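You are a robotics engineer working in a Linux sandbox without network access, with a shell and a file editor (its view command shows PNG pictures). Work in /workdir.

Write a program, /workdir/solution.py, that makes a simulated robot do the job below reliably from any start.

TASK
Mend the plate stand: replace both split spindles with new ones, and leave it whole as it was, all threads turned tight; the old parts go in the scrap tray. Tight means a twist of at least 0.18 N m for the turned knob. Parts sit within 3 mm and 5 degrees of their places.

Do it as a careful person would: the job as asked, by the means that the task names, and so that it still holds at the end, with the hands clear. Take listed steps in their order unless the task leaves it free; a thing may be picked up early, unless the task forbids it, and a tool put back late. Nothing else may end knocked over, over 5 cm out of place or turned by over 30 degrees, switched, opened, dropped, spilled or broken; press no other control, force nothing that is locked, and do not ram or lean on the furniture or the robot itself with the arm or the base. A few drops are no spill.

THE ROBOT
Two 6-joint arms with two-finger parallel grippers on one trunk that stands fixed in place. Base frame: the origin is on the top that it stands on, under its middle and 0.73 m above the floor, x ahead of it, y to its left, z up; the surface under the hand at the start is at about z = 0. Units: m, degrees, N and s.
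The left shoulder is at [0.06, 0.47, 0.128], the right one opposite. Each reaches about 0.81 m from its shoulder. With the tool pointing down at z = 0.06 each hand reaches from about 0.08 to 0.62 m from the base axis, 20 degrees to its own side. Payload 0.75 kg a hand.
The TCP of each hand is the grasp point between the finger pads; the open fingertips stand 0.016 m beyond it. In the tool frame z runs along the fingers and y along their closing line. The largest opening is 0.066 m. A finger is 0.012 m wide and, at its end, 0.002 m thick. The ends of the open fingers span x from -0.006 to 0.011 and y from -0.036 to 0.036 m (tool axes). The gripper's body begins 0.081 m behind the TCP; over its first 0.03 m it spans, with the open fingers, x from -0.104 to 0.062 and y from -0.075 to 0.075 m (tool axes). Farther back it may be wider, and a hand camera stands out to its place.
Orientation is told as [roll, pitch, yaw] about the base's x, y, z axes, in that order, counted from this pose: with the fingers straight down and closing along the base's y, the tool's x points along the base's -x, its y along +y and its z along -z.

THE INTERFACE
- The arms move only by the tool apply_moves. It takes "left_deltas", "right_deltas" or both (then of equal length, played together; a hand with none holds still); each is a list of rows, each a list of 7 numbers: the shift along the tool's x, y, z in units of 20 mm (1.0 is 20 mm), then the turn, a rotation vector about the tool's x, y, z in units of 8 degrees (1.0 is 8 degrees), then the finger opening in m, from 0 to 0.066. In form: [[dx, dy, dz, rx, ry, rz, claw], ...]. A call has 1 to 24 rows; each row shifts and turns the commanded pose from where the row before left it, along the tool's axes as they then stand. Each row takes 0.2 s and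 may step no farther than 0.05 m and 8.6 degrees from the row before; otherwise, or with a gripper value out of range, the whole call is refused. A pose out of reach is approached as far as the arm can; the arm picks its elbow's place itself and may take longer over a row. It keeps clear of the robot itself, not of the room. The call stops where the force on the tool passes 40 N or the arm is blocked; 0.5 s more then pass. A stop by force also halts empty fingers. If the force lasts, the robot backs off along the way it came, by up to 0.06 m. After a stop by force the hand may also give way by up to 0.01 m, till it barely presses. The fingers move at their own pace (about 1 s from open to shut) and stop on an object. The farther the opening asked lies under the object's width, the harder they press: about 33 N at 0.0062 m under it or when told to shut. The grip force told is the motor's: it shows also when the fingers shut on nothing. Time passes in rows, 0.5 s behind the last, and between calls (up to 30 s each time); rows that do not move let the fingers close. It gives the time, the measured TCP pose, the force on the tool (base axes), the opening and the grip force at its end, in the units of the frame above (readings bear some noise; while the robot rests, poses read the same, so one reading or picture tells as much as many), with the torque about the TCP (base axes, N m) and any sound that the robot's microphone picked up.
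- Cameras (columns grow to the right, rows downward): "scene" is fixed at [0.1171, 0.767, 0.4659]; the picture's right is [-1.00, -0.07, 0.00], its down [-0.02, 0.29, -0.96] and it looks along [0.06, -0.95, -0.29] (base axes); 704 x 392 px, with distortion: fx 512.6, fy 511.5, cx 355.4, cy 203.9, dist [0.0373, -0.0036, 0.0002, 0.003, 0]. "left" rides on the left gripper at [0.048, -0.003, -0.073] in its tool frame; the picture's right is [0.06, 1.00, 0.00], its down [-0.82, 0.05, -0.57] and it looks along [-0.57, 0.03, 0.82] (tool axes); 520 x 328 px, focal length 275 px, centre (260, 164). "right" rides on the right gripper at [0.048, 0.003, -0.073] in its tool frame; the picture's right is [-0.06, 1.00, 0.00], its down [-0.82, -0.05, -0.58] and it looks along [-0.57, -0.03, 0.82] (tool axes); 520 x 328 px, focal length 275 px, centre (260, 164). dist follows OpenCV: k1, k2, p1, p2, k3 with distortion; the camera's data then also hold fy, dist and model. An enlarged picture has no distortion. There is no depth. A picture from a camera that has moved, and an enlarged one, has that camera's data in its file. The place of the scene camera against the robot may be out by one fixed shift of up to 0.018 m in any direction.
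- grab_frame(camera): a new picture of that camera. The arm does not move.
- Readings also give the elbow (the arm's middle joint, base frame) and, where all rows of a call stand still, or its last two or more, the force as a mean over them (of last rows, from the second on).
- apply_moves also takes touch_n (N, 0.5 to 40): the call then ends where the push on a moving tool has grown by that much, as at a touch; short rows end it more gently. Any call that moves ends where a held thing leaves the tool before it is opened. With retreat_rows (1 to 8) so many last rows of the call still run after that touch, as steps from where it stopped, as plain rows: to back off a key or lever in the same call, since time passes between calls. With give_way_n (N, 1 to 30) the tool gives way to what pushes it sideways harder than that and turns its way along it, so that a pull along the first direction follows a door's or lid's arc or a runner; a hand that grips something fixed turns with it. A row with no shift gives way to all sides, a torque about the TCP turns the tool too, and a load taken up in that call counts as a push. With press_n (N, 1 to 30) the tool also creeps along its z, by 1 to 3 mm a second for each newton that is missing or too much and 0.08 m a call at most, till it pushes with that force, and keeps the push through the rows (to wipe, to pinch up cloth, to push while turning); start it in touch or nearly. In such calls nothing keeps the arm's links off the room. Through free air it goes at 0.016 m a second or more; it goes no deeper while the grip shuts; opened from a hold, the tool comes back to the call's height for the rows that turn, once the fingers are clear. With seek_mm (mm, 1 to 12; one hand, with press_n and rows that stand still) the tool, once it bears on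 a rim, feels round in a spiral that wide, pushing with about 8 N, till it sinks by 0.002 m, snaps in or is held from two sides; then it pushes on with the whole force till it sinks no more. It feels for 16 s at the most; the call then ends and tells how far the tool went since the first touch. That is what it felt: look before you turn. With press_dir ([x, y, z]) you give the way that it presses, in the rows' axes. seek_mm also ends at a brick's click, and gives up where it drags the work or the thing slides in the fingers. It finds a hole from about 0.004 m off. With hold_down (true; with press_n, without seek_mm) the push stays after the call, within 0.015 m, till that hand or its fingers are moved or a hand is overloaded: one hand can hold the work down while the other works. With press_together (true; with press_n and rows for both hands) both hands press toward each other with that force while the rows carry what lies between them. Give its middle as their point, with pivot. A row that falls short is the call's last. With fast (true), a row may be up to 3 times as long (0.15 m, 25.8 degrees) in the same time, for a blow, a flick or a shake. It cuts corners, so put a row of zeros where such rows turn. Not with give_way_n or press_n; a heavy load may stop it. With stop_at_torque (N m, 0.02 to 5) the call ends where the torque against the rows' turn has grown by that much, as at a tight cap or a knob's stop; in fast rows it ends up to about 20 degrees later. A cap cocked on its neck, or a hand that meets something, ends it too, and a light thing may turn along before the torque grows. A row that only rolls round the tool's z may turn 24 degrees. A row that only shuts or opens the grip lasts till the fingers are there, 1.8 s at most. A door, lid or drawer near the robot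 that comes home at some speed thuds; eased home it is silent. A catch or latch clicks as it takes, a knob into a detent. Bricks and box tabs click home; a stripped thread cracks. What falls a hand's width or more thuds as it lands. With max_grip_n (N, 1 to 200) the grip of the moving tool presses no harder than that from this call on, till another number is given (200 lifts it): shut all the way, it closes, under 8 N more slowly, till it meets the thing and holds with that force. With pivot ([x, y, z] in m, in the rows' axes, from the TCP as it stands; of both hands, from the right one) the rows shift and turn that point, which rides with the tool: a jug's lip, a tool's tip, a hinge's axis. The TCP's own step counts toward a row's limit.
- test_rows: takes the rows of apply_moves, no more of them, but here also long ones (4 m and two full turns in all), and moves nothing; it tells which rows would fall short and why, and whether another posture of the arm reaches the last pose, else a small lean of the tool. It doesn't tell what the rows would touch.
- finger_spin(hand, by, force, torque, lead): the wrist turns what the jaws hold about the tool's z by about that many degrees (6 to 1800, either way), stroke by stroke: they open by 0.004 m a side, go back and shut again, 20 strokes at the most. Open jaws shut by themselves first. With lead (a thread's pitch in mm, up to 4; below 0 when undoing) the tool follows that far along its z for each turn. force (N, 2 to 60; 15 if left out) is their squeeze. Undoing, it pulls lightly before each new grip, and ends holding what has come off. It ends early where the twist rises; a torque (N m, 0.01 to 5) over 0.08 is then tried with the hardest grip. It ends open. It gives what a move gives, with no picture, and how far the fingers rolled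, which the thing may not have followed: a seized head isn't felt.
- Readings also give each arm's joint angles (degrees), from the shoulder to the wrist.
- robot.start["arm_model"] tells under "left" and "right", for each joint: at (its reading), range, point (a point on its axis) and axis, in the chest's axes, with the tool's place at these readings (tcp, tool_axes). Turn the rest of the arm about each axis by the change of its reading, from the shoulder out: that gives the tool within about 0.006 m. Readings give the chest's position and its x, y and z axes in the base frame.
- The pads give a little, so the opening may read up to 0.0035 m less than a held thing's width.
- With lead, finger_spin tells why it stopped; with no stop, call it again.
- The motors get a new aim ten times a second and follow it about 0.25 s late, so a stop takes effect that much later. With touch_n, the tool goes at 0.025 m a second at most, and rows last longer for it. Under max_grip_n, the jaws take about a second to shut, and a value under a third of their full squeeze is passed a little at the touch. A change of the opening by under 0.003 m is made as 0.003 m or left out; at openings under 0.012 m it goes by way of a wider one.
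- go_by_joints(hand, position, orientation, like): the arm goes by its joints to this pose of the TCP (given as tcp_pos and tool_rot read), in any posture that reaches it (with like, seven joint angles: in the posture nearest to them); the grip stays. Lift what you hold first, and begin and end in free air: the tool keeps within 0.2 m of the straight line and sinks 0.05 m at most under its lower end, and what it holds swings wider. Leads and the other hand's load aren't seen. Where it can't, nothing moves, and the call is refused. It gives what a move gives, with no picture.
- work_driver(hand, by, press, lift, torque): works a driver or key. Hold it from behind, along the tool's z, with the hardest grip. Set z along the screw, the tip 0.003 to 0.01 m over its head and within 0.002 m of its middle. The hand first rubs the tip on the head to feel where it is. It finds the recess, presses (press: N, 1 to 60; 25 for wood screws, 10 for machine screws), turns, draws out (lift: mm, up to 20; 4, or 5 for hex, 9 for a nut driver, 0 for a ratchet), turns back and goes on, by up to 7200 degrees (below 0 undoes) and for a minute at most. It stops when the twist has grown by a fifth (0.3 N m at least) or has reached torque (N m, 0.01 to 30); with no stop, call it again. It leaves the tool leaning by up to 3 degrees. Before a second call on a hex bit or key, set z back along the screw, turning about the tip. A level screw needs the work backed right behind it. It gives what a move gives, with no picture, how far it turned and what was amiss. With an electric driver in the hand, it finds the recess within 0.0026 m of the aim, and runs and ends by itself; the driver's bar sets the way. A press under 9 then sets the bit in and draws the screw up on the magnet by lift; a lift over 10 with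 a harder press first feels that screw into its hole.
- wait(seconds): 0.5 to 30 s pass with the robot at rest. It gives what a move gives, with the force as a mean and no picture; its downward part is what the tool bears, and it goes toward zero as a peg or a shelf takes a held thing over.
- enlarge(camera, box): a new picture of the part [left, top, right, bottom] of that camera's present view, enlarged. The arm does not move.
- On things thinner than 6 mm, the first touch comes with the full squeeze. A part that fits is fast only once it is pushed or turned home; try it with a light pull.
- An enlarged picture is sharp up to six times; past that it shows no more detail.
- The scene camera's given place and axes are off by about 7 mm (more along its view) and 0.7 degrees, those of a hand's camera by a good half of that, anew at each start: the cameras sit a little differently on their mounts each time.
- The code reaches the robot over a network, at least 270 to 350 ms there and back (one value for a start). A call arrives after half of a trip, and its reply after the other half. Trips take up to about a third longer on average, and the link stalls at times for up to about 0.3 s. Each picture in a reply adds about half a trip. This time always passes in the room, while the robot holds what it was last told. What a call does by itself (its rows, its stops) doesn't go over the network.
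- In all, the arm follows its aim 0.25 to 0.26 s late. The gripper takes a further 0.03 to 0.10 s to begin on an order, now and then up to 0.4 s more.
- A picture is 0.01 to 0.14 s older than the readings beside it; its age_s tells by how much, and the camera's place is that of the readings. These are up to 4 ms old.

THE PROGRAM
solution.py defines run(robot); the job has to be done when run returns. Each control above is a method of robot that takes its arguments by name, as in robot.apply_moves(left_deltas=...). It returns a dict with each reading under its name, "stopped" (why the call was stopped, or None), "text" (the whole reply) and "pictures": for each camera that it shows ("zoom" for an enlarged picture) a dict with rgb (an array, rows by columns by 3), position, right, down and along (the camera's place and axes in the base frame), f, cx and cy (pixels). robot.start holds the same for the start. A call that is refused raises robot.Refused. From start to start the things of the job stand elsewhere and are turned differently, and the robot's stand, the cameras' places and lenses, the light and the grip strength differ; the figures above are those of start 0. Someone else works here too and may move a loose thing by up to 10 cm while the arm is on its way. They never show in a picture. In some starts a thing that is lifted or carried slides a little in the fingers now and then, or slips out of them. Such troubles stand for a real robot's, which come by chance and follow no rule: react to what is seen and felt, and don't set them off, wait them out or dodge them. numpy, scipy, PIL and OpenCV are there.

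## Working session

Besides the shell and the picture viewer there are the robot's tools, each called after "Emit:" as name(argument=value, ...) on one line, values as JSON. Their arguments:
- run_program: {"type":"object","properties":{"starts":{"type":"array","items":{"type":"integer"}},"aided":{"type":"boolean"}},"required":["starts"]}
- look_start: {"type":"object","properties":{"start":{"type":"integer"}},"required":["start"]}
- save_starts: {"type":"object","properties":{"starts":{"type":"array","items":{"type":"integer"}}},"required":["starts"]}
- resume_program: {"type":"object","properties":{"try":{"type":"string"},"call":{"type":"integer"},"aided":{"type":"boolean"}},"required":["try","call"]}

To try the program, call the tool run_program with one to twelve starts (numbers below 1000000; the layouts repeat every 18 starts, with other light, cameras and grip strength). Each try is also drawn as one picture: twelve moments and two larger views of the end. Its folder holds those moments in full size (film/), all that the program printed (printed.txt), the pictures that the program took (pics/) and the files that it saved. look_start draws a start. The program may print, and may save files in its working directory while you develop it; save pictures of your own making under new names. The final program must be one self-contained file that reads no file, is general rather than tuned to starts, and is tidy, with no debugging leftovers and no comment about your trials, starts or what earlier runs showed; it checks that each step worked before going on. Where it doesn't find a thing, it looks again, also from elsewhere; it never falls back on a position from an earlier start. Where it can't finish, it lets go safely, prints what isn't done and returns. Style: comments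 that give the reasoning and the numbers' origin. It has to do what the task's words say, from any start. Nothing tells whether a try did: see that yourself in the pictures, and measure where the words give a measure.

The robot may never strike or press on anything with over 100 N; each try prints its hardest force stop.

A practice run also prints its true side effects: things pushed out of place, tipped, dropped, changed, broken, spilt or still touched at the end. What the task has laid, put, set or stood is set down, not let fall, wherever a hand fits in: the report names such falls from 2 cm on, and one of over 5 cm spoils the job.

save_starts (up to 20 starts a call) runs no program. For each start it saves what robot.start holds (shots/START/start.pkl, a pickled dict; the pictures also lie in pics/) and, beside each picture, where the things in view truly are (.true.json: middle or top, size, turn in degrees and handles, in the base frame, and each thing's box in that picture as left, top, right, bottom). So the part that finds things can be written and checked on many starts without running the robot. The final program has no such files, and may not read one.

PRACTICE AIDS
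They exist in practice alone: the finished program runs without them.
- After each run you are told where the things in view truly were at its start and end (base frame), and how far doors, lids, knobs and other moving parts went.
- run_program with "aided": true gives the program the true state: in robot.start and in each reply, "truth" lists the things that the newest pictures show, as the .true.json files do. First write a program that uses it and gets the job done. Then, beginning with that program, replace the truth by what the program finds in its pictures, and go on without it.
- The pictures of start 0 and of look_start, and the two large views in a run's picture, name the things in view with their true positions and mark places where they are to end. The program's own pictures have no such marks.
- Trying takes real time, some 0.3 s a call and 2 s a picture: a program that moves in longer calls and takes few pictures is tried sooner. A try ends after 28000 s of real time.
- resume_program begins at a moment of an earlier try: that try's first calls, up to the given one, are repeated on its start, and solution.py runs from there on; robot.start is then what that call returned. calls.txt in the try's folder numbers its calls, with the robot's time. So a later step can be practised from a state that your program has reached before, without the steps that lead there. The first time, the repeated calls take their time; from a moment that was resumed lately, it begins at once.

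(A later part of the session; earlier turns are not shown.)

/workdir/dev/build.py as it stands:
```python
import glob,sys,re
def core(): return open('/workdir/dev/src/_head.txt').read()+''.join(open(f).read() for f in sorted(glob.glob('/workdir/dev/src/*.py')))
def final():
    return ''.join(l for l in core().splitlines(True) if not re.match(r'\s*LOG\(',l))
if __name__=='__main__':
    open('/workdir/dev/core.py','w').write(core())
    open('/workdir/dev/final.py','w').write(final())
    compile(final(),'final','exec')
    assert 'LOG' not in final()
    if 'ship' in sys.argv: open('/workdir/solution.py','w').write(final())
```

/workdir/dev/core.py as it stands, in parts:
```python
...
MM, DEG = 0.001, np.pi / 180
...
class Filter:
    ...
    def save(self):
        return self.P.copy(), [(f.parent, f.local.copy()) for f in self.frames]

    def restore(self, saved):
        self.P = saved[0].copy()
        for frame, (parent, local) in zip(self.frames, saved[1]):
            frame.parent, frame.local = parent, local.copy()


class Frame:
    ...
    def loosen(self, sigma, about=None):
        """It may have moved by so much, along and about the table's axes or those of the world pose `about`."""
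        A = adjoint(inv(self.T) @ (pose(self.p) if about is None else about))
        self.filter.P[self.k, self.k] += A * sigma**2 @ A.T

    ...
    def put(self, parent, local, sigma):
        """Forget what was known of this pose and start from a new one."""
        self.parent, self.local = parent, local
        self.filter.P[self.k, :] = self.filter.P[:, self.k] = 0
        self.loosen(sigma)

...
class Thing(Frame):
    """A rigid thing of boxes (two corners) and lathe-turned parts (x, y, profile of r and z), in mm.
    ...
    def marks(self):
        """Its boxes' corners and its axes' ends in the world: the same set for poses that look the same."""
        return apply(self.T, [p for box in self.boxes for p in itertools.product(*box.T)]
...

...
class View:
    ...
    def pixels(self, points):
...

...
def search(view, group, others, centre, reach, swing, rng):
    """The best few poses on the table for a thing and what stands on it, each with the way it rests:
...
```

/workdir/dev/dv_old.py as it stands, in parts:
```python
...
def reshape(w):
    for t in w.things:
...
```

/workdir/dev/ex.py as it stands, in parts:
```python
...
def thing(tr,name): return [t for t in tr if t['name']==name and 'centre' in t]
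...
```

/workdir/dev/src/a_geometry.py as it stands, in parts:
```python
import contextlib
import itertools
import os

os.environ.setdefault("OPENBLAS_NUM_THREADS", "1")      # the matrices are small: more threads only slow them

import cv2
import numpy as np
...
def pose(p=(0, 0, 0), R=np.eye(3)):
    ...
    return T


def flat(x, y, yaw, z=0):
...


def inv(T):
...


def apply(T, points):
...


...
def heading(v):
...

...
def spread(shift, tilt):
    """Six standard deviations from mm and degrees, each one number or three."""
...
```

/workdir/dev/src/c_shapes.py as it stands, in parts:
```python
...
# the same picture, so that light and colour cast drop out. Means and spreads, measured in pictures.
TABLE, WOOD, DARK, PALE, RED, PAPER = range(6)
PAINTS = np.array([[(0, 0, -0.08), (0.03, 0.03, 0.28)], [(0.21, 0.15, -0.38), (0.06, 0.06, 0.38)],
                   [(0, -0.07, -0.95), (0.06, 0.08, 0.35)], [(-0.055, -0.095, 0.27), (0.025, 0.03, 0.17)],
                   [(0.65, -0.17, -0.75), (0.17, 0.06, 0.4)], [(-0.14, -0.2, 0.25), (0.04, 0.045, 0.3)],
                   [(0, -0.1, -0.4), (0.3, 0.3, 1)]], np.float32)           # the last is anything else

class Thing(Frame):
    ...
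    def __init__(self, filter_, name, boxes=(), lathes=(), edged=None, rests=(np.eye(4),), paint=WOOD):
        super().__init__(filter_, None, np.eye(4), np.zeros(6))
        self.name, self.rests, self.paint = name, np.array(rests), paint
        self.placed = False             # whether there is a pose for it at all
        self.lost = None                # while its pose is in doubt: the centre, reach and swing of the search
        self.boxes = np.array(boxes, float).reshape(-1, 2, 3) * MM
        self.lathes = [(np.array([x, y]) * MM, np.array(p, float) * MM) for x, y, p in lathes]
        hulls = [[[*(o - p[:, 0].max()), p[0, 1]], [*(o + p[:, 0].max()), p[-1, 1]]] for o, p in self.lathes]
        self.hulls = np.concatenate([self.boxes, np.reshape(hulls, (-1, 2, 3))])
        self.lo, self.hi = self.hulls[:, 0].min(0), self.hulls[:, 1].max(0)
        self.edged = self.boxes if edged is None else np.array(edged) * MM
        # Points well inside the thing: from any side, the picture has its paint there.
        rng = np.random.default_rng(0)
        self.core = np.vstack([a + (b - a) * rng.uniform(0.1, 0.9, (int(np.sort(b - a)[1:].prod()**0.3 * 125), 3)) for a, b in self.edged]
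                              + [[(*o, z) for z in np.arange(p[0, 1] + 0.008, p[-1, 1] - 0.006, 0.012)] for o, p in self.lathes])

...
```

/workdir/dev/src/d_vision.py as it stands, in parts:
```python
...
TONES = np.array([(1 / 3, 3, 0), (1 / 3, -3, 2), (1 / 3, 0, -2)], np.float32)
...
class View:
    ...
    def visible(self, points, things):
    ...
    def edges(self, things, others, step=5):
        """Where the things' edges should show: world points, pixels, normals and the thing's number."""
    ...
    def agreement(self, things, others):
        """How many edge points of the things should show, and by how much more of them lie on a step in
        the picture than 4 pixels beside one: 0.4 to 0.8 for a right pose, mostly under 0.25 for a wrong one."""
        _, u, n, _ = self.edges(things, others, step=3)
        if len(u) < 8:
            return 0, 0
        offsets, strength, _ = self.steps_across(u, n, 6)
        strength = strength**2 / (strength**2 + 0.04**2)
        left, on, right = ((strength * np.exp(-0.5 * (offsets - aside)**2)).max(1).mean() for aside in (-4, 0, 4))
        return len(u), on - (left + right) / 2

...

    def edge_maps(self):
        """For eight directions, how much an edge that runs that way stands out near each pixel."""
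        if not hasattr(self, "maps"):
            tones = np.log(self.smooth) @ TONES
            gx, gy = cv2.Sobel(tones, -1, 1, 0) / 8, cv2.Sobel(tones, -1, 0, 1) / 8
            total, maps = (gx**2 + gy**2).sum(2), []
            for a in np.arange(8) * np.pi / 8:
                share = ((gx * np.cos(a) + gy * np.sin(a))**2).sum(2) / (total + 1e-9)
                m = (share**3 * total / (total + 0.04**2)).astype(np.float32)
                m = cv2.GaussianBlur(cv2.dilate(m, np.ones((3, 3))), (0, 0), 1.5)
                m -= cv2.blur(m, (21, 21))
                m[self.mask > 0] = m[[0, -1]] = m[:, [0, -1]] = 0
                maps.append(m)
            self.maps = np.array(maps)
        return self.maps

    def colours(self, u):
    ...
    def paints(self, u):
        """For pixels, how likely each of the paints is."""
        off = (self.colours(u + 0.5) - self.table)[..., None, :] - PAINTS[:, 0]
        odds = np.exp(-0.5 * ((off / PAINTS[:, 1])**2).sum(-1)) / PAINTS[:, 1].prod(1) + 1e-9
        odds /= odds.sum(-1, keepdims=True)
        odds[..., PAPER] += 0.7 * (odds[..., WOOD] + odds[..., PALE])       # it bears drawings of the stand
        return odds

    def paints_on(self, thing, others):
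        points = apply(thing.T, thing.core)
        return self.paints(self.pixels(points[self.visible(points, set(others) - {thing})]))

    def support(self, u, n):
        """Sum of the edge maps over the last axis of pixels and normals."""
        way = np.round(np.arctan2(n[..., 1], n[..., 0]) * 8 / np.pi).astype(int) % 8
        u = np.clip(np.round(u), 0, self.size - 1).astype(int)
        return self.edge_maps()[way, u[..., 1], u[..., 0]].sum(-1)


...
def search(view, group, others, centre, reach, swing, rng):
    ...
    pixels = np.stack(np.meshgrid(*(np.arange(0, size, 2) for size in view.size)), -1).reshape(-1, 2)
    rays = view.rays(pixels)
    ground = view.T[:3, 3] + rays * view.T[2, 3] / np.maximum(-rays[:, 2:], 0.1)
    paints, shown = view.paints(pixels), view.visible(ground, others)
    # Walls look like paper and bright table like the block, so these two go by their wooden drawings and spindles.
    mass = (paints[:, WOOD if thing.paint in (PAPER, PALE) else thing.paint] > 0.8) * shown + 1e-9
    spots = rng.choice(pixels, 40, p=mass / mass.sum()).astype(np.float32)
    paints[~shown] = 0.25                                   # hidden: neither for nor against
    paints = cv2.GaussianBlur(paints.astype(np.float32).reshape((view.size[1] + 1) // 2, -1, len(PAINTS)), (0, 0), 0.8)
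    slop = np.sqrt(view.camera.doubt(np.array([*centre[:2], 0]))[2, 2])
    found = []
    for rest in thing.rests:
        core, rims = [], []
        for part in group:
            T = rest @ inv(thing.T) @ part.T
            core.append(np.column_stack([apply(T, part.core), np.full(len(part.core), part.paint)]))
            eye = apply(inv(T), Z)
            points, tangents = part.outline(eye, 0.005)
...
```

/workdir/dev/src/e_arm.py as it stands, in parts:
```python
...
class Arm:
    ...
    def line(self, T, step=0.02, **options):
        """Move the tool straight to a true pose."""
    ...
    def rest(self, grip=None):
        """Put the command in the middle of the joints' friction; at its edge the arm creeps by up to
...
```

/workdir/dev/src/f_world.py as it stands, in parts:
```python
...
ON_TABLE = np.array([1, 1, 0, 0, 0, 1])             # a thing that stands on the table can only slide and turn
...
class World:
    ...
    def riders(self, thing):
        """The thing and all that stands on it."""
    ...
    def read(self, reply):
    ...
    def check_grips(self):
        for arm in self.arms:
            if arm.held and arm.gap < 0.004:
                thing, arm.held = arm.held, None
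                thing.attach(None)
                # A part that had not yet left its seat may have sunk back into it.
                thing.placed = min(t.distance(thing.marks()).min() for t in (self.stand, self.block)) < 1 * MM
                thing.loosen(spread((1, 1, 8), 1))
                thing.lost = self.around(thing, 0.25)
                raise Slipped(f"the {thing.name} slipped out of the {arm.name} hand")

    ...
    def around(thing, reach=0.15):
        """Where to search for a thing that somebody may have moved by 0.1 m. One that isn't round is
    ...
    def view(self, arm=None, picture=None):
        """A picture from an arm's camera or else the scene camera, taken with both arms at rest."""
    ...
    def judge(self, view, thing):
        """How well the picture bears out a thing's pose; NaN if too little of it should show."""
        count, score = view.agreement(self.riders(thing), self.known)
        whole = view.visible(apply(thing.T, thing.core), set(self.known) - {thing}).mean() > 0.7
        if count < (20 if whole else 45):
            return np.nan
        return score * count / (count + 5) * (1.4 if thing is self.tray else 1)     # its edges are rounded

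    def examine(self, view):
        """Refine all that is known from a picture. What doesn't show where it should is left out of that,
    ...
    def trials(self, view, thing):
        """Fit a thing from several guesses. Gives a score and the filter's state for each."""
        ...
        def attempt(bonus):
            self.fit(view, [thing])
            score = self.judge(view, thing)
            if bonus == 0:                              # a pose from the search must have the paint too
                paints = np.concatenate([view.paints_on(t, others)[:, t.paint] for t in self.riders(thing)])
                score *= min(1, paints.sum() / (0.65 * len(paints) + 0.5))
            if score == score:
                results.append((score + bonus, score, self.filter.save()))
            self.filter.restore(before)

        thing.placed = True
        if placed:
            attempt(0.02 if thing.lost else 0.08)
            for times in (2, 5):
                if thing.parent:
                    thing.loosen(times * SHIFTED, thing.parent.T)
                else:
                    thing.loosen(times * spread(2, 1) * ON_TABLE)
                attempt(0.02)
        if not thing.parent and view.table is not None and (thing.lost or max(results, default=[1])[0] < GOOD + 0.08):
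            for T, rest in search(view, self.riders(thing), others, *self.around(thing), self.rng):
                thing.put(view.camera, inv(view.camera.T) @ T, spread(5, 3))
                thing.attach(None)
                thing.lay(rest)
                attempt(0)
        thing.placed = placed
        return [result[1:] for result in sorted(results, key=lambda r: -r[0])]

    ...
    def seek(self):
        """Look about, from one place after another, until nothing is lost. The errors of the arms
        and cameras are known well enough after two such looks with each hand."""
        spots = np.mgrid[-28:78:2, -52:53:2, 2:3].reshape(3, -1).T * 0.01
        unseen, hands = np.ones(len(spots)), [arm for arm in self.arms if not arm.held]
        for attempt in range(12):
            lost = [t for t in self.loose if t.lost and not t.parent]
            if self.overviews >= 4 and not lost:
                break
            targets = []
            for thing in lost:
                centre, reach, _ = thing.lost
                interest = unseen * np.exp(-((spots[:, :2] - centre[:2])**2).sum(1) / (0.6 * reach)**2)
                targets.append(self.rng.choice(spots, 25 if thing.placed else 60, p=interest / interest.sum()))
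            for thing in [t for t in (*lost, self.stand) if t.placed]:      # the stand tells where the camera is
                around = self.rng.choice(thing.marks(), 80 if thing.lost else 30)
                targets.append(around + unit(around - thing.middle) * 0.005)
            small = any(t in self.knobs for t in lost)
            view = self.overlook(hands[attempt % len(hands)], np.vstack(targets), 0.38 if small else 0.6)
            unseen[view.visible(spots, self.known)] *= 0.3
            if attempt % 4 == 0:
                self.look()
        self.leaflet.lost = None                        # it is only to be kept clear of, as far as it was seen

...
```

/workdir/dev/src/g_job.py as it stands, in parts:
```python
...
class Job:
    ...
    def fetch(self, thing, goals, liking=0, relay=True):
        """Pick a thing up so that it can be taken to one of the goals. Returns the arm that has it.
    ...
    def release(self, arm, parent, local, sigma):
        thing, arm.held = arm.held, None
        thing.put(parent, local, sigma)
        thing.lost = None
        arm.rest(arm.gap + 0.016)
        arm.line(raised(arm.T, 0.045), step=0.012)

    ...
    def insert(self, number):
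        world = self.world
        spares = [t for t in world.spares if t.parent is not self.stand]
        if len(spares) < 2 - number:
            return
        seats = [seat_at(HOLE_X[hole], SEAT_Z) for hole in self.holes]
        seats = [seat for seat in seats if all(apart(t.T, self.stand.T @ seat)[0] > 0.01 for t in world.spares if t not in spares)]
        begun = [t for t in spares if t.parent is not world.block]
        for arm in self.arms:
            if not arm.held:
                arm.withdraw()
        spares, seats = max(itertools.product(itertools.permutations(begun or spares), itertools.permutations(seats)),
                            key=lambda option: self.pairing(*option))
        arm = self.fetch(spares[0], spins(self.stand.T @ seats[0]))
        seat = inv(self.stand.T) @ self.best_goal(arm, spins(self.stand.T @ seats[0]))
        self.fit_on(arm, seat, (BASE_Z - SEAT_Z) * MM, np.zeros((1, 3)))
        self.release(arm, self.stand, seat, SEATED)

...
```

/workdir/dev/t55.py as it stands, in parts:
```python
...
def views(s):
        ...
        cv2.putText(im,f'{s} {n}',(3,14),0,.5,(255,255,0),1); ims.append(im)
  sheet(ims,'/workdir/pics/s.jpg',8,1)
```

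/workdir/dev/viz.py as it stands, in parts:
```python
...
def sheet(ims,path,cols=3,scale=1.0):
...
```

View /workdir/runs/040_start102/film.png

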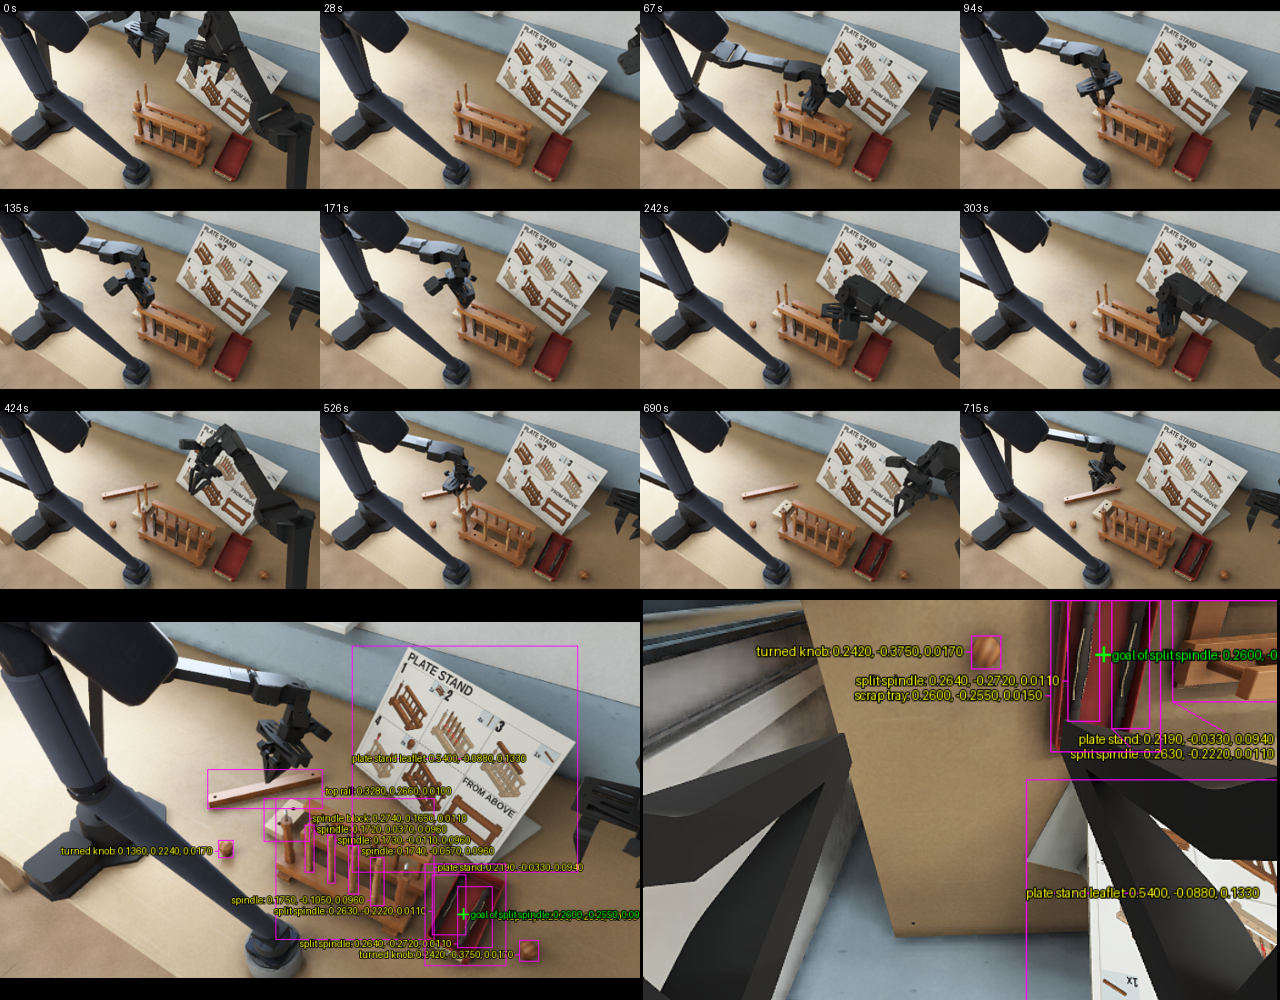

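```bash
cd /workdir; cp -r dev/src dev/src_v1; python3 - <<'EOF'
def sub(p,*pairs):
    p='dev/src/'+p; s=open(p).read()
    for a,b in pairs:
        assert s.count(a)==1,(p,a,s.count(a)); s=s.replace(a,b)
    open(p,'w').write(s)
sub('a_geometry.py',('''import contextlib
import itertools
import os

os.environ.setdefault("OPENBLAS_NUM_THREADS", "1")      # the matrices are small: more threads only slow them

''','''import contextlib
import functools
import itertools

'''))
sub('c_shapes.py',('TABLE, WOOD, DARK, PALE, RED, PAPER = range(6)','TABLE, WOOD, DARK, PALE, RED, PAPER, OTHER = range(7)'),
 ("[(0, -0.1, -0.4), (0.3, 0.3, 1)]], np.float32)           # the last is anything else","[(0, -0.1, -0.4), (0.3, 0.3, 1)]], np.float32)"))
sub('d_vision.py',('''        """How many edge points of the things should show, and by how much more of them lie on a step in
        the picture than 4 pixels beside one: 0.4 to 0.8 for a right pose, mostly under 0.25 for a wrong one."""
        _, u, n, _ = self.edges(things, others, step=3)
        if len(u) < 8:
            return 0, 0
''','''        """The things' edge points that should show, and by how much better each lies on a step in the picture
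        than 4 pixels beside one. The mean is 0.4 to 0.8 for a right pose, mostly under 0.25 for a wrong one."""
        points, u, n, _ = self.edges(things, others, step=3)
        if len(u) < 8:
            return points, np.zeros(len(u))
'''),('''.max(1).mean() for aside in (-4, 0, 4))
        return len(u), on''','''.max(1) for aside in (-4, 0, 4))
        return points, on'''),
('''    def edge_maps(self):
        """For eight directions, how much an edge that runs that way stands out near each pixel."""
        if not hasattr(self, "maps"):
            tones = np.log(self.smooth) @ TONES
            gx, gy = cv2.Sobel(tones, -1, 1, 0) / 8, cv2.Sobel(tones, -1, 0, 1) / 8
            total, maps = (gx**2 + gy**2).sum(2), []
            for a in np.arange(8) * np.pi / 8:
                share = ((gx * np.cos(a) + gy * np.sin(a))**2).sum(2) / (total + 1e-9)
                m = (share**3 * total / (total + 0.04**2)).astype(np.float32)
                m = cv2.GaussianBlur(cv2.dilate(m, np.ones((3, 3))), (0, 0), 1.5)
                m -= cv2.blur(m, (21, 21))
                m[self.mask > 0] = m[[0, -1]] = m[:, [0, -1]] = 0
                maps.append(m)
            self.maps = np.array(maps)
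        return self.maps
''','''    @functools.cached_property
    def edge_maps(self):
        """For eight directions, how much an edge that runs that way stands out near each pixel."""
        tones = np.log(self.smooth) @ TONES
        gx, gy = cv2.Sobel(tones, -1, 1, 0) / 8, cv2.Sobel(tones, -1, 0, 1) / 8
        total, maps = (gx**2 + gy**2).sum(2), []
        for a in np.arange(8) * np.pi / 8:
            share = ((gx * np.cos(a) + gy * np.sin(a))**2).sum(2) / (total + 1e-9)
            m = (share**3 * total / (total + 0.04**2)).astype(np.float32)
            m = cv2.GaussianBlur(cv2.dilate(m, np.ones((3, 3))), (0, 0), 1.5)
            m -= cv2.blur(m, (21, 21))
            m[self.mask > 0] = m[[0, -1]] = m[:, [0, -1]] = 0
            maps.append(m)
        return np.array(maps)

    @functools.cached_property
    def oddness(self):
        """How much each pixel stands out from those around it, from 0 to 1."""
        odd = ((np.log(self.smooth / (cv2.medianBlur(self.rgb, 41) + np.float32(12))) @ TONES)**2).sum(2)
        return odd**2 / (odd**2 + 0.13**4)
'''),
('''       # it bears drawings of the stand
''','''       # it bears drawings of the stand
        odds[..., OTHER] = self.oddness[(u[..., 1] + 0.5).astype(int), (u[..., 0] + 0.5).astype(int)]
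'''),("self.edge_maps()[way","self.edge_maps[way"))
sub('f_world.py',('''        count, score = view.agreement(self.riders(thing), self.known)
        whole = view.visible(apply(thing.T, thing.core), set(self.known) - {thing}).mean() > 0.7
        if count < (20 if whole else 45):
            return np.nan
        return score * count / (count + 5) * (1.4 if thing is self.tray else 1)     # its edges are rounded
''','''        points, fits = view.agreement(self.riders(thing), self.known)
        whole = view.visible(apply(thing.T, thing.core), set(self.known) - {thing}).mean() > 0.7
        if len(fits) < (20 if whole else 45):
            return np.nan
        score = fits.sum() / (len(fits) + 5)
        if thing is self.rail:                          # only its end faces tell how far along it lies
            ends = fits[abs(apply(inv(thing.T), points)[:, 0]) > thing.hi[0] - 1e-4]
            return min(score, ends.mean() + 0.15) if len(ends) >= 8 else np.nan if thing.lost else score
        # The tray's edges are rounded, and those of a spindle on the table blur into its gloss and shadow.
        return score * (1.4 if thing is self.tray or thing.paint == OTHER and not thing.parent else 1)
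'''),
('''                thing.lost = self.around(thing, 0.25)
                raise''','''                thing.lost = self.around(thing, 0.25)
                raise'''),
('''                else:
                    thing.loosen(times * spread(2, 1) * ON_TABLE)
                attempt(0.02)
''','''                else:
                    thing.loosen(times * spread(2, 1) * ON_TABLE)
                attempt(0.02)
            if thing.fallen:                            # it may lie on something, or lean on it
                thing.loosen(spread(8, 6))
                attempt(-0.04)
'''))
sub('c_shapes.py',('''        self.lost = None  ''','''        self.fallen = False
        self.lost = None  '''))
EOF
grep -n "paint" dev/src/[fg]*.py
```

```text
dev/src/f_world.py:140:        return score * (1.4 if thing is self.tray or thing.paint == OTHER and not thing.parent else 1)
dev/src/f_world.py:164:                counts += view.paints_on(spindle, self.known)[:, [DARK, WOOD]].sum(0)
dev/src/f_world.py:174:            if bonus == 0:                              # a pose from the search must have the paint too
dev/src/f_world.py:175:                paints = np.concatenate([view.paints_on(t, others)[:, t.paint] for t in self.riders(thing)])
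dev/src/f_world.py:176:                score *= min(1, paints.sum() / (0.65 * len(paints) + 0.5))
dev/src/g_job.py:486:                    world.row[hole].paint = DARK
```

```bash
cd /workdir; cat > dev/ed.py <<'EOF'
def sub(p,*pairs):
    p='/workdir/dev/src/'+p; s=open(p).read()
    for a,b in pairs:
        assert s.count(a)==1,(p,a,s.count(a)); s=s.replace(a,b)
    open(p,'w').write(s)
EOF
cd dev; python3 - <<'EOF'
from ed import sub
sub('f_world.py',('''                thing.lost = self.around(thing, 0.25)
                raise''','''                thing.lost, thing.fallen = self.around(thing, 0.25), True
                raise'''),
('''            if score == score:
''','''            if score == score and not (bonus < 0 and thing.marks()[:, 2].min() < -3 * MM):
'''),
('''            small = any(t in self.knobs for t in lost)
''','''            small = any(not len(t.boxes) for t in lost)
'''),("0.38 if small else 0.6","0.4 if small else 0.6"))
sub('g_job.py',("world.row[hole].paint = DARK","world.row[hole].paint = OTHER"),
("        thing.lost = None\n        arm.rest(arm.gap + 0.016)","        thing.lost, thing.fallen = None, False\n        arm.rest(arm.gap + 0.016)"),
("        arm = self.fetch(spares[0], spins","        spares[0].paint = OTHER         # should it come to lie down, its gloss gives it the table's hue\n        arm = self.fetch(spares[0], spins"))
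EOF
python3 build.py; export OPENBLAS_NUM_THREADS=1
cat >> dv.py <<'EOF'
Thing.fallen=False
EOF
cat > t57.py <<'EOF'
from t55 import *
import sys
ims=[]
for s in map(int,sys.argv[1:]):
    out=[]
    for i,(w,n,v,t,T) in enumerate(views(s)):
        if i>15: break
        t.placed=False; t.lost=None; w.examine(v); st=w.filter.save(); t.paint=OTHER; t.fallen=True
        t.placed=True; t.put(None,T,spread(1,1)); vis=v.visible(apply(t.T,t.core),set(w.known)-{t}).mean(); truth=t.middle; marks=t.marks()
        err=lambda:np.linalg.norm(t.marks()[:,None]-marks,axis=2).min(1).max()*1000
        t.placed=False; t.put(None,pose((0,0,.3)),spread(1,1)); t.lost=((truth[0]+.05,truth[1]-.05,0),.25,np.pi); L=t.lost
        R=w.trials(v,t); a='-'
        if R: w.filter.restore(R[0][1]); a=f'{R[0][0]:.2f}/{err():.0f}'
        w.filter.restore(st); t.placed=True; t.lost=L; t.put(None,flat(*(truth[:2]+.005),heading(T[:3,2])+.05)@t.rests[0],spread(15,4)*ON_TABLE)
        R=w.trials(v,t); b='-'
        if R: w.filter.restore(R[0][1]); b=f'{R[0][0]:.2f}/{err():.0f}'
        out.append(f"{s} {n}{'s' if v.camera is w.scene else ' '} vis {vis:.1f} find {a} confirm {b}")
    print('\n'.join(out))
EOF
python3 t57.py 420 421 423 > /tmp/a & python3 t57.py 424 425 > /tmp/b; wait; cat /tmp/a /tmp/b
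```

```text
420 360  vis 0.9 find 0.36/3 confirm 0.37/3
420 361s vis 1.0 find 0.40/236 confirm 0.46/245
420 366  vis 1.0 find 0.46/2 confirm 0.40/5
420 372  vis 1.0 find 0.52/329 confirm 0.52/329
420 378  vis 1.0 find 0.49/2 confirm 0.47/2
420 383  vis 1.0 find 0.49/1 confirm 0.51/1
420 384s vis 1.0 find 0.43/245 confirm 0.43/2
420 390  vis 0.6 find 0.41/228 confirm 0.43/229
420 396  vis 0.4 find 0.22/185 confirm 0.12/184
420 401  vis 0.6 find 0.20/185 confirm 0.20/217
420 406  vis 1.0 find 0.38/2 confirm 0.38/2
420 407s vis 1.0 find 0.40/236 confirm 0.39/1
420 412  vis 1.0 find 0.39/8 confirm 0.45/1
420 418  vis 1.0 find 0.37/302 confirm 0.38/296
420 424  vis 0.5 find - confirm -
420 430  vis 1.0 find 0.43/2 confirm 0.45/2
421 220  vis 0.9 find - confirm 0.67/2
421 221s vis 1.0 find 0.51/7 confirm 0.58/1
421 228  vis 1.0 find 0.49/1 confirm 0.54/1
421 234  vis 1.0 find 0.65/2 confirm 0.67/2
423 345  vis 0.8 find 0.54/221 confirm 0.53/11
423 346s vis 0.9 find 0.42/95 confirm 0.54/2
423 353  vis 1.0 find 0.33/2 confirm 0.51/11
423 359  vis 0.8 find 0.51/226 confirm 0.57/2
424 272  vis 1.0 find 0.57/34 confirm 0.55/34
424 273s vis 1.0 find 0.41/34 confirm 0.46/34
424 278  vis 0.8 find 0.31/33 confirm 0.36/33
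424 283  vis 1.0 find 0.62/33 confirm 0.62/33
424 288  vis 1.0 find 0.50/45 confirm 0.52/37
424 294  vis 1.0 find 0.49/36 confirm 0.49/36
424 295s vis 1.0 find 0.34/33 confirm 0.37/33
424 301  vis 1.0 find 0.53/33 confirm 0.54/33
424 307  vis 1.0 find 0.45/35 confirm 0.52/37
424 314  vis 1.0 find 0.25/33 confirm 0.45/33
424 320  vis 0.3 find 0.38/149 confirm 0.15/148
424 321s vis 1.0 find 0.31/34 confirm 0.33/33
424 327  vis 1.0 find 0.47/33 confirm 0.51/33
424 333  vis 1.0 find 0.33/35 confirm 0.42/35
424 338  vis 1.0 find 0.44/33 confirm 0.43/33
424 343  vis 1.0 find 0.52/36 confirm 0.48/36
425 224  vis 0.9 find 0.78/12 confirm 0.76/12
425 225s vis 0.4 find - confirm -
425 232  vis 1.0 find 0.56/14 confirm 0.59/14
425 238  vis 0.8 find - confirm -
425 244  vis 1.0 find 0.68/15 confirm 0.66/14
425 251  vis 0.4 find 0.42/13 confirm 0.86/12
425 254  vis 0.4 find 0.34/12 confirm 0.80/20
425 260  vis 1.0 find 0.65/13 confirm 0.72/13
425 261s vis 0.4 find 0.38/170 confirm 0.20/115
425 266  vis 0.6 find 0.28/32 confirm 0.54/4
425 269  vis 0.4 find 0.16/111 confirm 0.78/8
425 276  vis 0.8 find 0.28/94 confirm 0.23/87
425 277s vis 0.0 find 0.40/160 confirm 0.38/160
425 282  vis 1.0 find 0.54/28 confirm 0.55/28
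425 287  vis 0.8 find - confirm 0.37/18
425 292  vis 1.0 find 0.53/15 confirm 0.62/14
```

```bash
cd /workdir/dev; export OPENBLAS_NUM_THREADS=1; sed -i 's/-149,9)/-149,-9)/' t55.py; cat > t58.py <<'EOF'
from t55 import *
import sys
ims=[]
want={420:(361,372,390,418),421:(220,),423:(345,346,359),425:(238,261,277,287)}
for s in want:
    for i,(w,n,v,t,T) in enumerate(views(s)):
        if n>max(want[s]): break
        if n not in want[s]: continue
        t.placed=False; t.lost=None; w.examine(v); t.paint=OTHER; t.fallen=True
        truth=apply(T,(0,0,.074)); t.lost=((truth[0]+.05,truth[1]-.05,0),.25,np.pi)
        im=cv2.resize(v.rgb,None,fx=1.05,fy=1.05); im[...,2]=np.maximum(im[...,2],cv2.resize(v.oddness,None,fx=1.05,fy=1.05)*255)
        for k,(P,rest) in enumerate(search(v,[t],w.known,*t.lost,w.rng)):
            a,b=(v.pixels(apply(P,[(0,0,0),(0,0,.148)]))*1.05).astype(int); cv2.line(im,tuple(a.tolist()),tuple(b.tolist()),[(0,255,0),(255,255,0),(255,0,0)][k],1)
        cv2.putText(im,f'{s} {n}',(3,14),0,.5,(255,255,0),1); ims.append(im[:345,:546] if im.shape[1]<600 else im[:345,100:646])
sheet(ims,'/workdir/pics/s.jpg',3,1)
EOF
python3 t58.py
```

```text
(no output)
```

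View /workdir/pics/s.jpg

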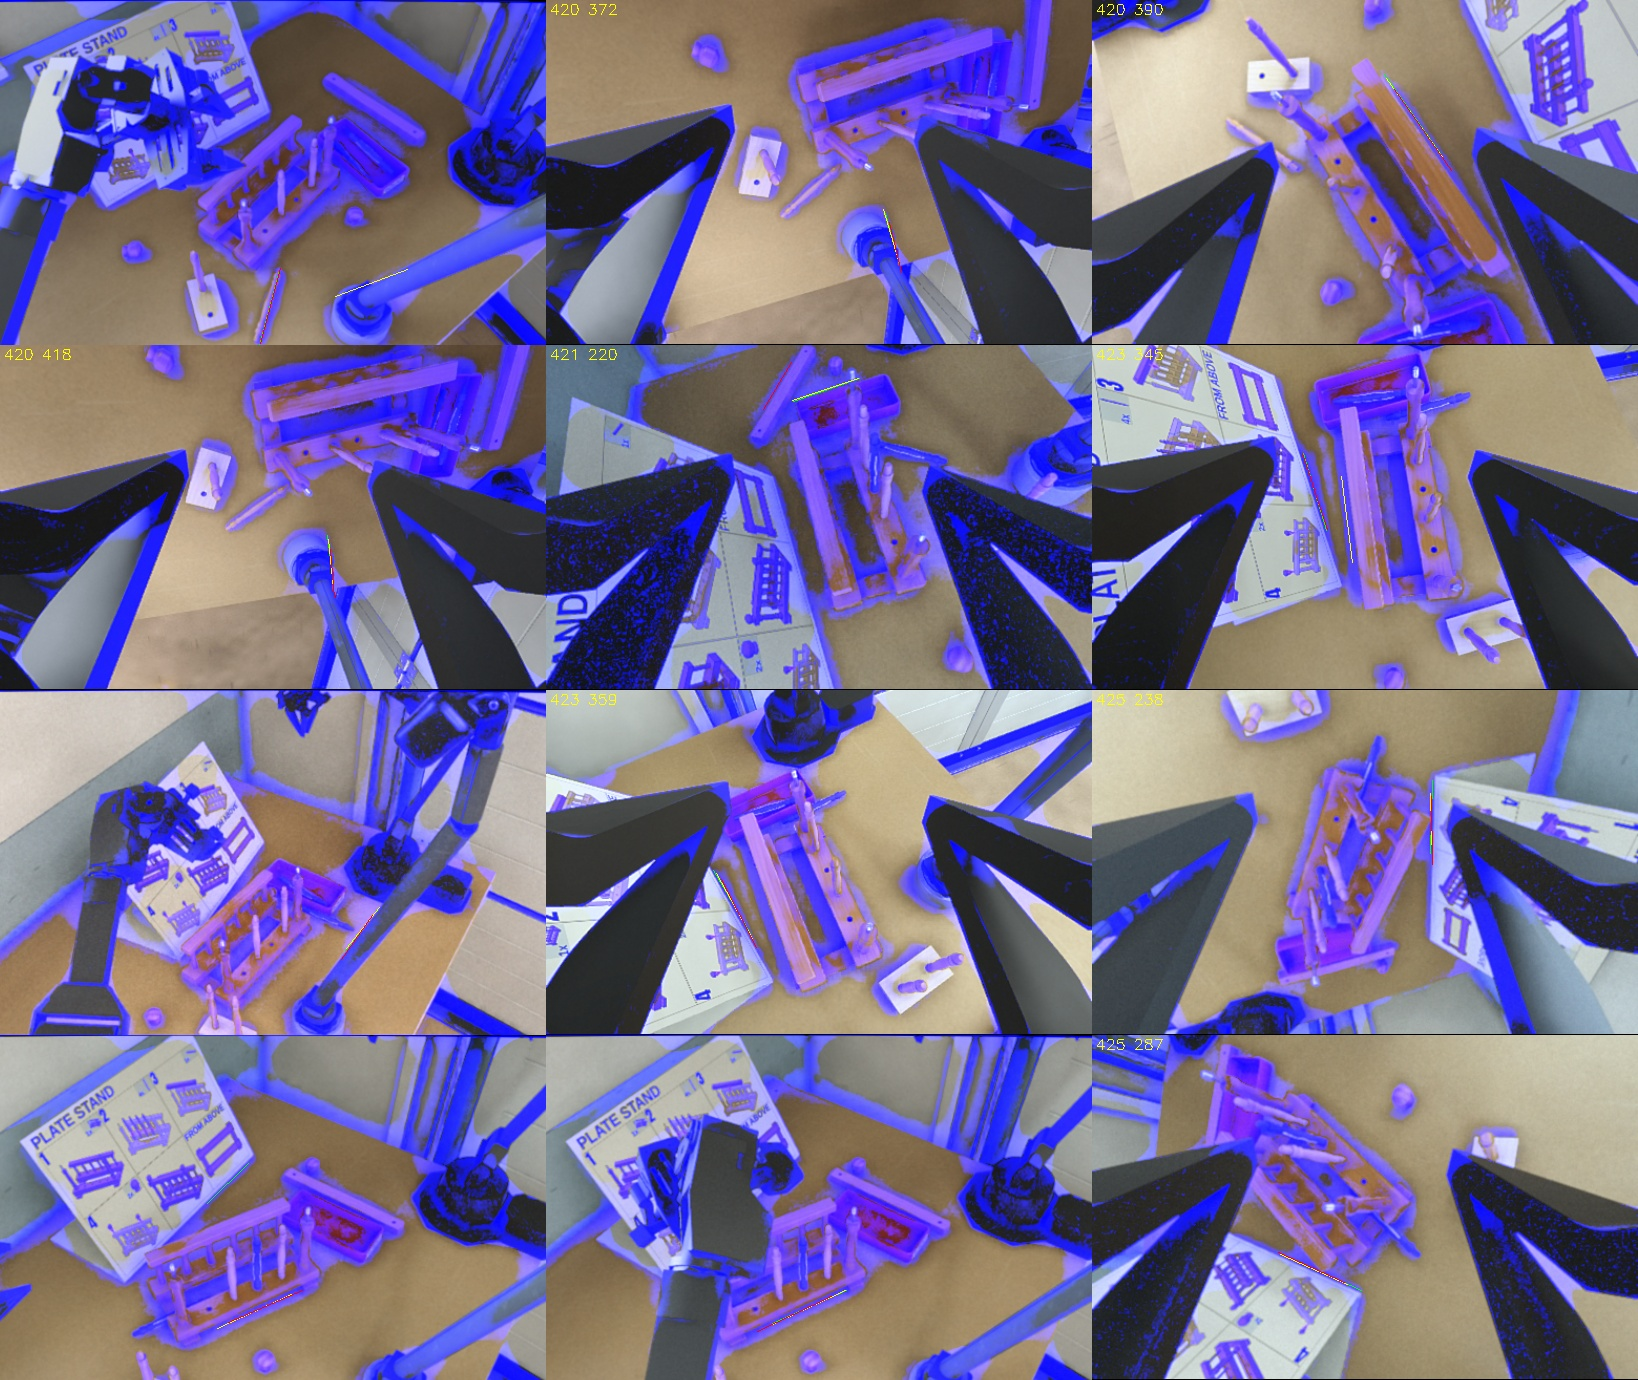

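```bash
cd /workdir/dev; export OPENBLAS_NUM_THREADS=1; python3 - <<'EOF'
from ed import sub
sub('c_shapes.py',('TABLE, WOOD, DARK, PALE, RED, PAPER, OTHER = range(7)','TABLE, WOOD, DARK, PALE, RED, PAPER = range(6)'),
 ("[(0, -0.1, -0.4), (0.3, 0.3, 1)]], np.float32)","[(0, -0.1, -0.4), (0.3, 0.3, 1)]], np.float32)           # the last is anything else"),
 ('''        self.edged = self.boxes if''','''        self.thin = np.median(self.hi - self.lo) < 0.015
        self.edged = self.boxes if'''))
sub('d_vision.py',('''    @functools.cached_property
    def oddness(self):
        """How much each pixel stands out from those around it, from 0 to 1."""
        odd = ((np.log(self.smooth / (cv2.medianBlur(self.rgb, 41) + np.float32(12))) @ TONES)**2).sum(2)
        return odd**2 / (odd**2 + 0.13**4)

''',''),('''        odds[..., OTHER] = self.oddness[(u[..., 1] + 0.5).astype(int), (u[..., 0] + 0.5).astype(int)]
''',''),
('''        points = apply(thing.T, thing.core)
        return self.paints(self.pixels(points[self.visible(points, set(others) - {thing})]))
''','''        """The paints on what shows of a thing. A spindle that lies down may have gloss or a crack along its
        top, so its flanks count as well."""
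        points = apply(thing.T, thing.core)
        points = points[self.visible(points, set(others) - {thing})]
        aside = np.outer((0, -1, 1), np.cross(thing.T[:3, 2], Z)) * 3.5 * MM * thing.thin
        return self.paints(np.clip(self.pixels(points + aside[:, None]), 0, self.size - 1)).max(0)
'''),
('''    paints = cv2.GaussianBlur(paints.astype(np.float32).reshape((view.size[1] + 1) // 2, -1, len(PAINTS)), (0, 0), 0.8)
''','''    paints = paints.astype(np.float32).reshape((view.size[1] + 1) // 2, -1, len(PAINTS))
    paints = cv2.GaussianBlur(cv2.dilate(paints, np.ones((2, 2))) if thing.thin else paints, (0, 0), 0.8)
'''))
sub('f_world.py',("thing.paint == OTHER and not thing.parent","thing.thin and not thing.parent"))
sub('g_job.py',("world.row[hole].paint = OTHER","world.row[hole].paint = DARK"),("        spares[0].paint = OTHER         # should it come to lie down, its gloss gives it the table's hue\n",""))
EOF
python3 build.py; cat >> dv.py <<'EOF'
_load=load
def load(path):
    w,n,m=_load(path)
    for t in w.things: t.thin=np.median(t.hi-t.lo)<.015
    return w,n,m
EOF
sed -i 's/ t.paint=OTHER;//' t57.py t58.py
python3 t57.py 420 421 423 > /tmp/a & python3 t57.py 424 425 > /tmp/b; wait; paste /tmp/a /tmp/b | column -t -s$'\t'
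```

```text
bash: column: command not found
```

```bash
cd /workdir; ls; ls dev | head -100; wc -l dev/src/*; cat /tmp/a | head -60; cat /tmp/b | head -60
```

```text
dev
pics
runs
shots
solution.py
start0
__pycache__
aided.py
build.py
core.py
dv.py
dv_old.py
ed.py
ex.py
final.py
held.py
lands.py
layouts.json
live.py
models.py
ov.py
plain.py
ps.py
sim.py
src
src_v1
t1.py
t10.py
t11.py
t12.py
t13.py
t14.py
t15.py
t16.py
t17.py
t18.py
t19.py
t2.py
t20.py
t21.py
t22.py
t23.py
t24.py
t25.py
t26.py
t27.py
t28.py
t29.py
t3.py
t30.py
t31.py
t32.py
t33.py
t34.py
t35.py
t36.py
t37.py
t38.py
t39.py
t4.py
t40.py
t41.py
t42.py
t43.py
t5.py
t50.py
t51.py
t52.py
t53.py
t54.py
t55.py
t56.py
t57.py
t58.py
t6.py
t7.py
t8.py
t9.py
track.py
vis.py
viz.py
     7 dev/src/_head.txt
   164 dev/src/a_geometry.py
   123 dev/src/b_filter.py
   162 dev/src/c_shapes.py
   331 dev/src/d_vision.py
   296 dev/src/e_arm.py
   305 dev/src/f_world.py
   627 dev/src/g_job.py
  2015 total
420 360  vis 0.9 find 0.38/3 confirm 0.37/2
420 361s vis 1.0 find 0.35/2 confirm 0.39/3
420 366  vis 1.0 find - confirm 0.40/5
420 372  vis 1.0 find - confirm 0.36/4
420 378  vis 1.0 find - confirm 0.47/2
420 383  vis 1.0 find 0.48/1 confirm 0.50/2
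420 384s vis 1.0 find 0.35/3 confirm 0.43/2
420 390  vis 0.6 find - confirm -
420 396  vis 0.4 find 0.12/184 confirm -
420 401  vis 0.6 find - confirm -
420 406  vis 1.0 find 0.04/131 confirm 0.34/2
420 407s vis 1.0 find 0.31/3 confirm 0.35/2
420 412  vis 1.0 find 0.37/10 confirm 0.45/1
420 418  vis 1.0 find - confirm 0.32/3
420 424  vis 0.5 find - confirm -
420 430  vis 1.0 find - confirm 0.48/2
421 220  vis 0.9 find 0.71/1 confirm 0.67/2
421 221s vis 1.0 find 0.58/4 confirm 0.58/1
421 228  vis 1.0 find 0.47/1 confirm 0.54/1
421 234  vis 1.0 find 0.65/2 confirm 0.67/2
423 345  vis 0.8 find 0.67/1 confirm 0.66/1
423 346s vis 0.9 find 0.55/4 confirm 0.55/2
423 353  vis 1.0 find 0.44/211 confirm 0.51/11
423 359  vis 0.8 find - confirm 0.57/2
424 272  vis 0.9 find 0.55/17 confirm 0.57/17
424 273s vis 1.0 find 0.33/16 confirm 0.34/17
424 278  vis 1.0 find 0.37/14 confirm 0.38/29
424 283  vis 1.0 find 0.64/14 confirm 0.63/14
424 288  vis 1.0 find 0.51/34 confirm 0.50/25
424 294  vis 0.8 find 0.47/21 confirm 0.50/21
424 295s vis 1.0 find 0.35/16 confirm 0.37/15
424 301  vis 1.0 find 0.57/14 confirm 0.56/14
424 307  vis 1.0 find 0.42/16 confirm 0.45/18
424 314  vis 1.0 find 0.46/14 confirm 0.44/16
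424 320  vis 0.4 find - confirm -
424 321s vis 1.0 find 0.32/18 confirm 0.30/15
424 327  vis 1.0 find 0.47/15 confirm 0.49/15
424 333  vis 0.9 find 0.43/19 confirm 0.42/19
424 338  vis 1.0 find 0.44/15 confirm 0.46/15
424 343  vis 1.0 find 0.47/22 confirm 0.50/21
425 224  vis 0.9 find 0.75/12 confirm 0.76/12
425 225s vis 0.4 find - confirm 0.16/33
425 232  vis 1.0 find 0.54/14 confirm 0.59/14
425 238  vis 0.8 find - confirm -
425 244  vis 1.0 find 0.67/14 confirm 0.66/14
425 251  vis 0.4 find 0.44/12 confirm 0.86/12
425 254  vis 0.4 find 0.33/12 confirm 0.80/20
425 260  vis 1.0 find 0.63/14 confirm 0.64/14
425 261s vis 0.4 find 0.29/19 confirm 0.38/19
425 266  vis 0.6 find 0.44/13 confirm 0.54/4
425 269  vis 0.4 find 0.36/12 confirm 0.78/8
425 276  vis 0.8 find - confirm -
425 277s vis 0.0 find - confirm 0.35/285
425 282  vis 1.0 find 0.53/27 confirm 0.56/25
425 287  vis 0.8 find 0.34/37 confirm 0.37/37
425 292  vis 1.0 find 0.53/25 confirm 0.59/15
```

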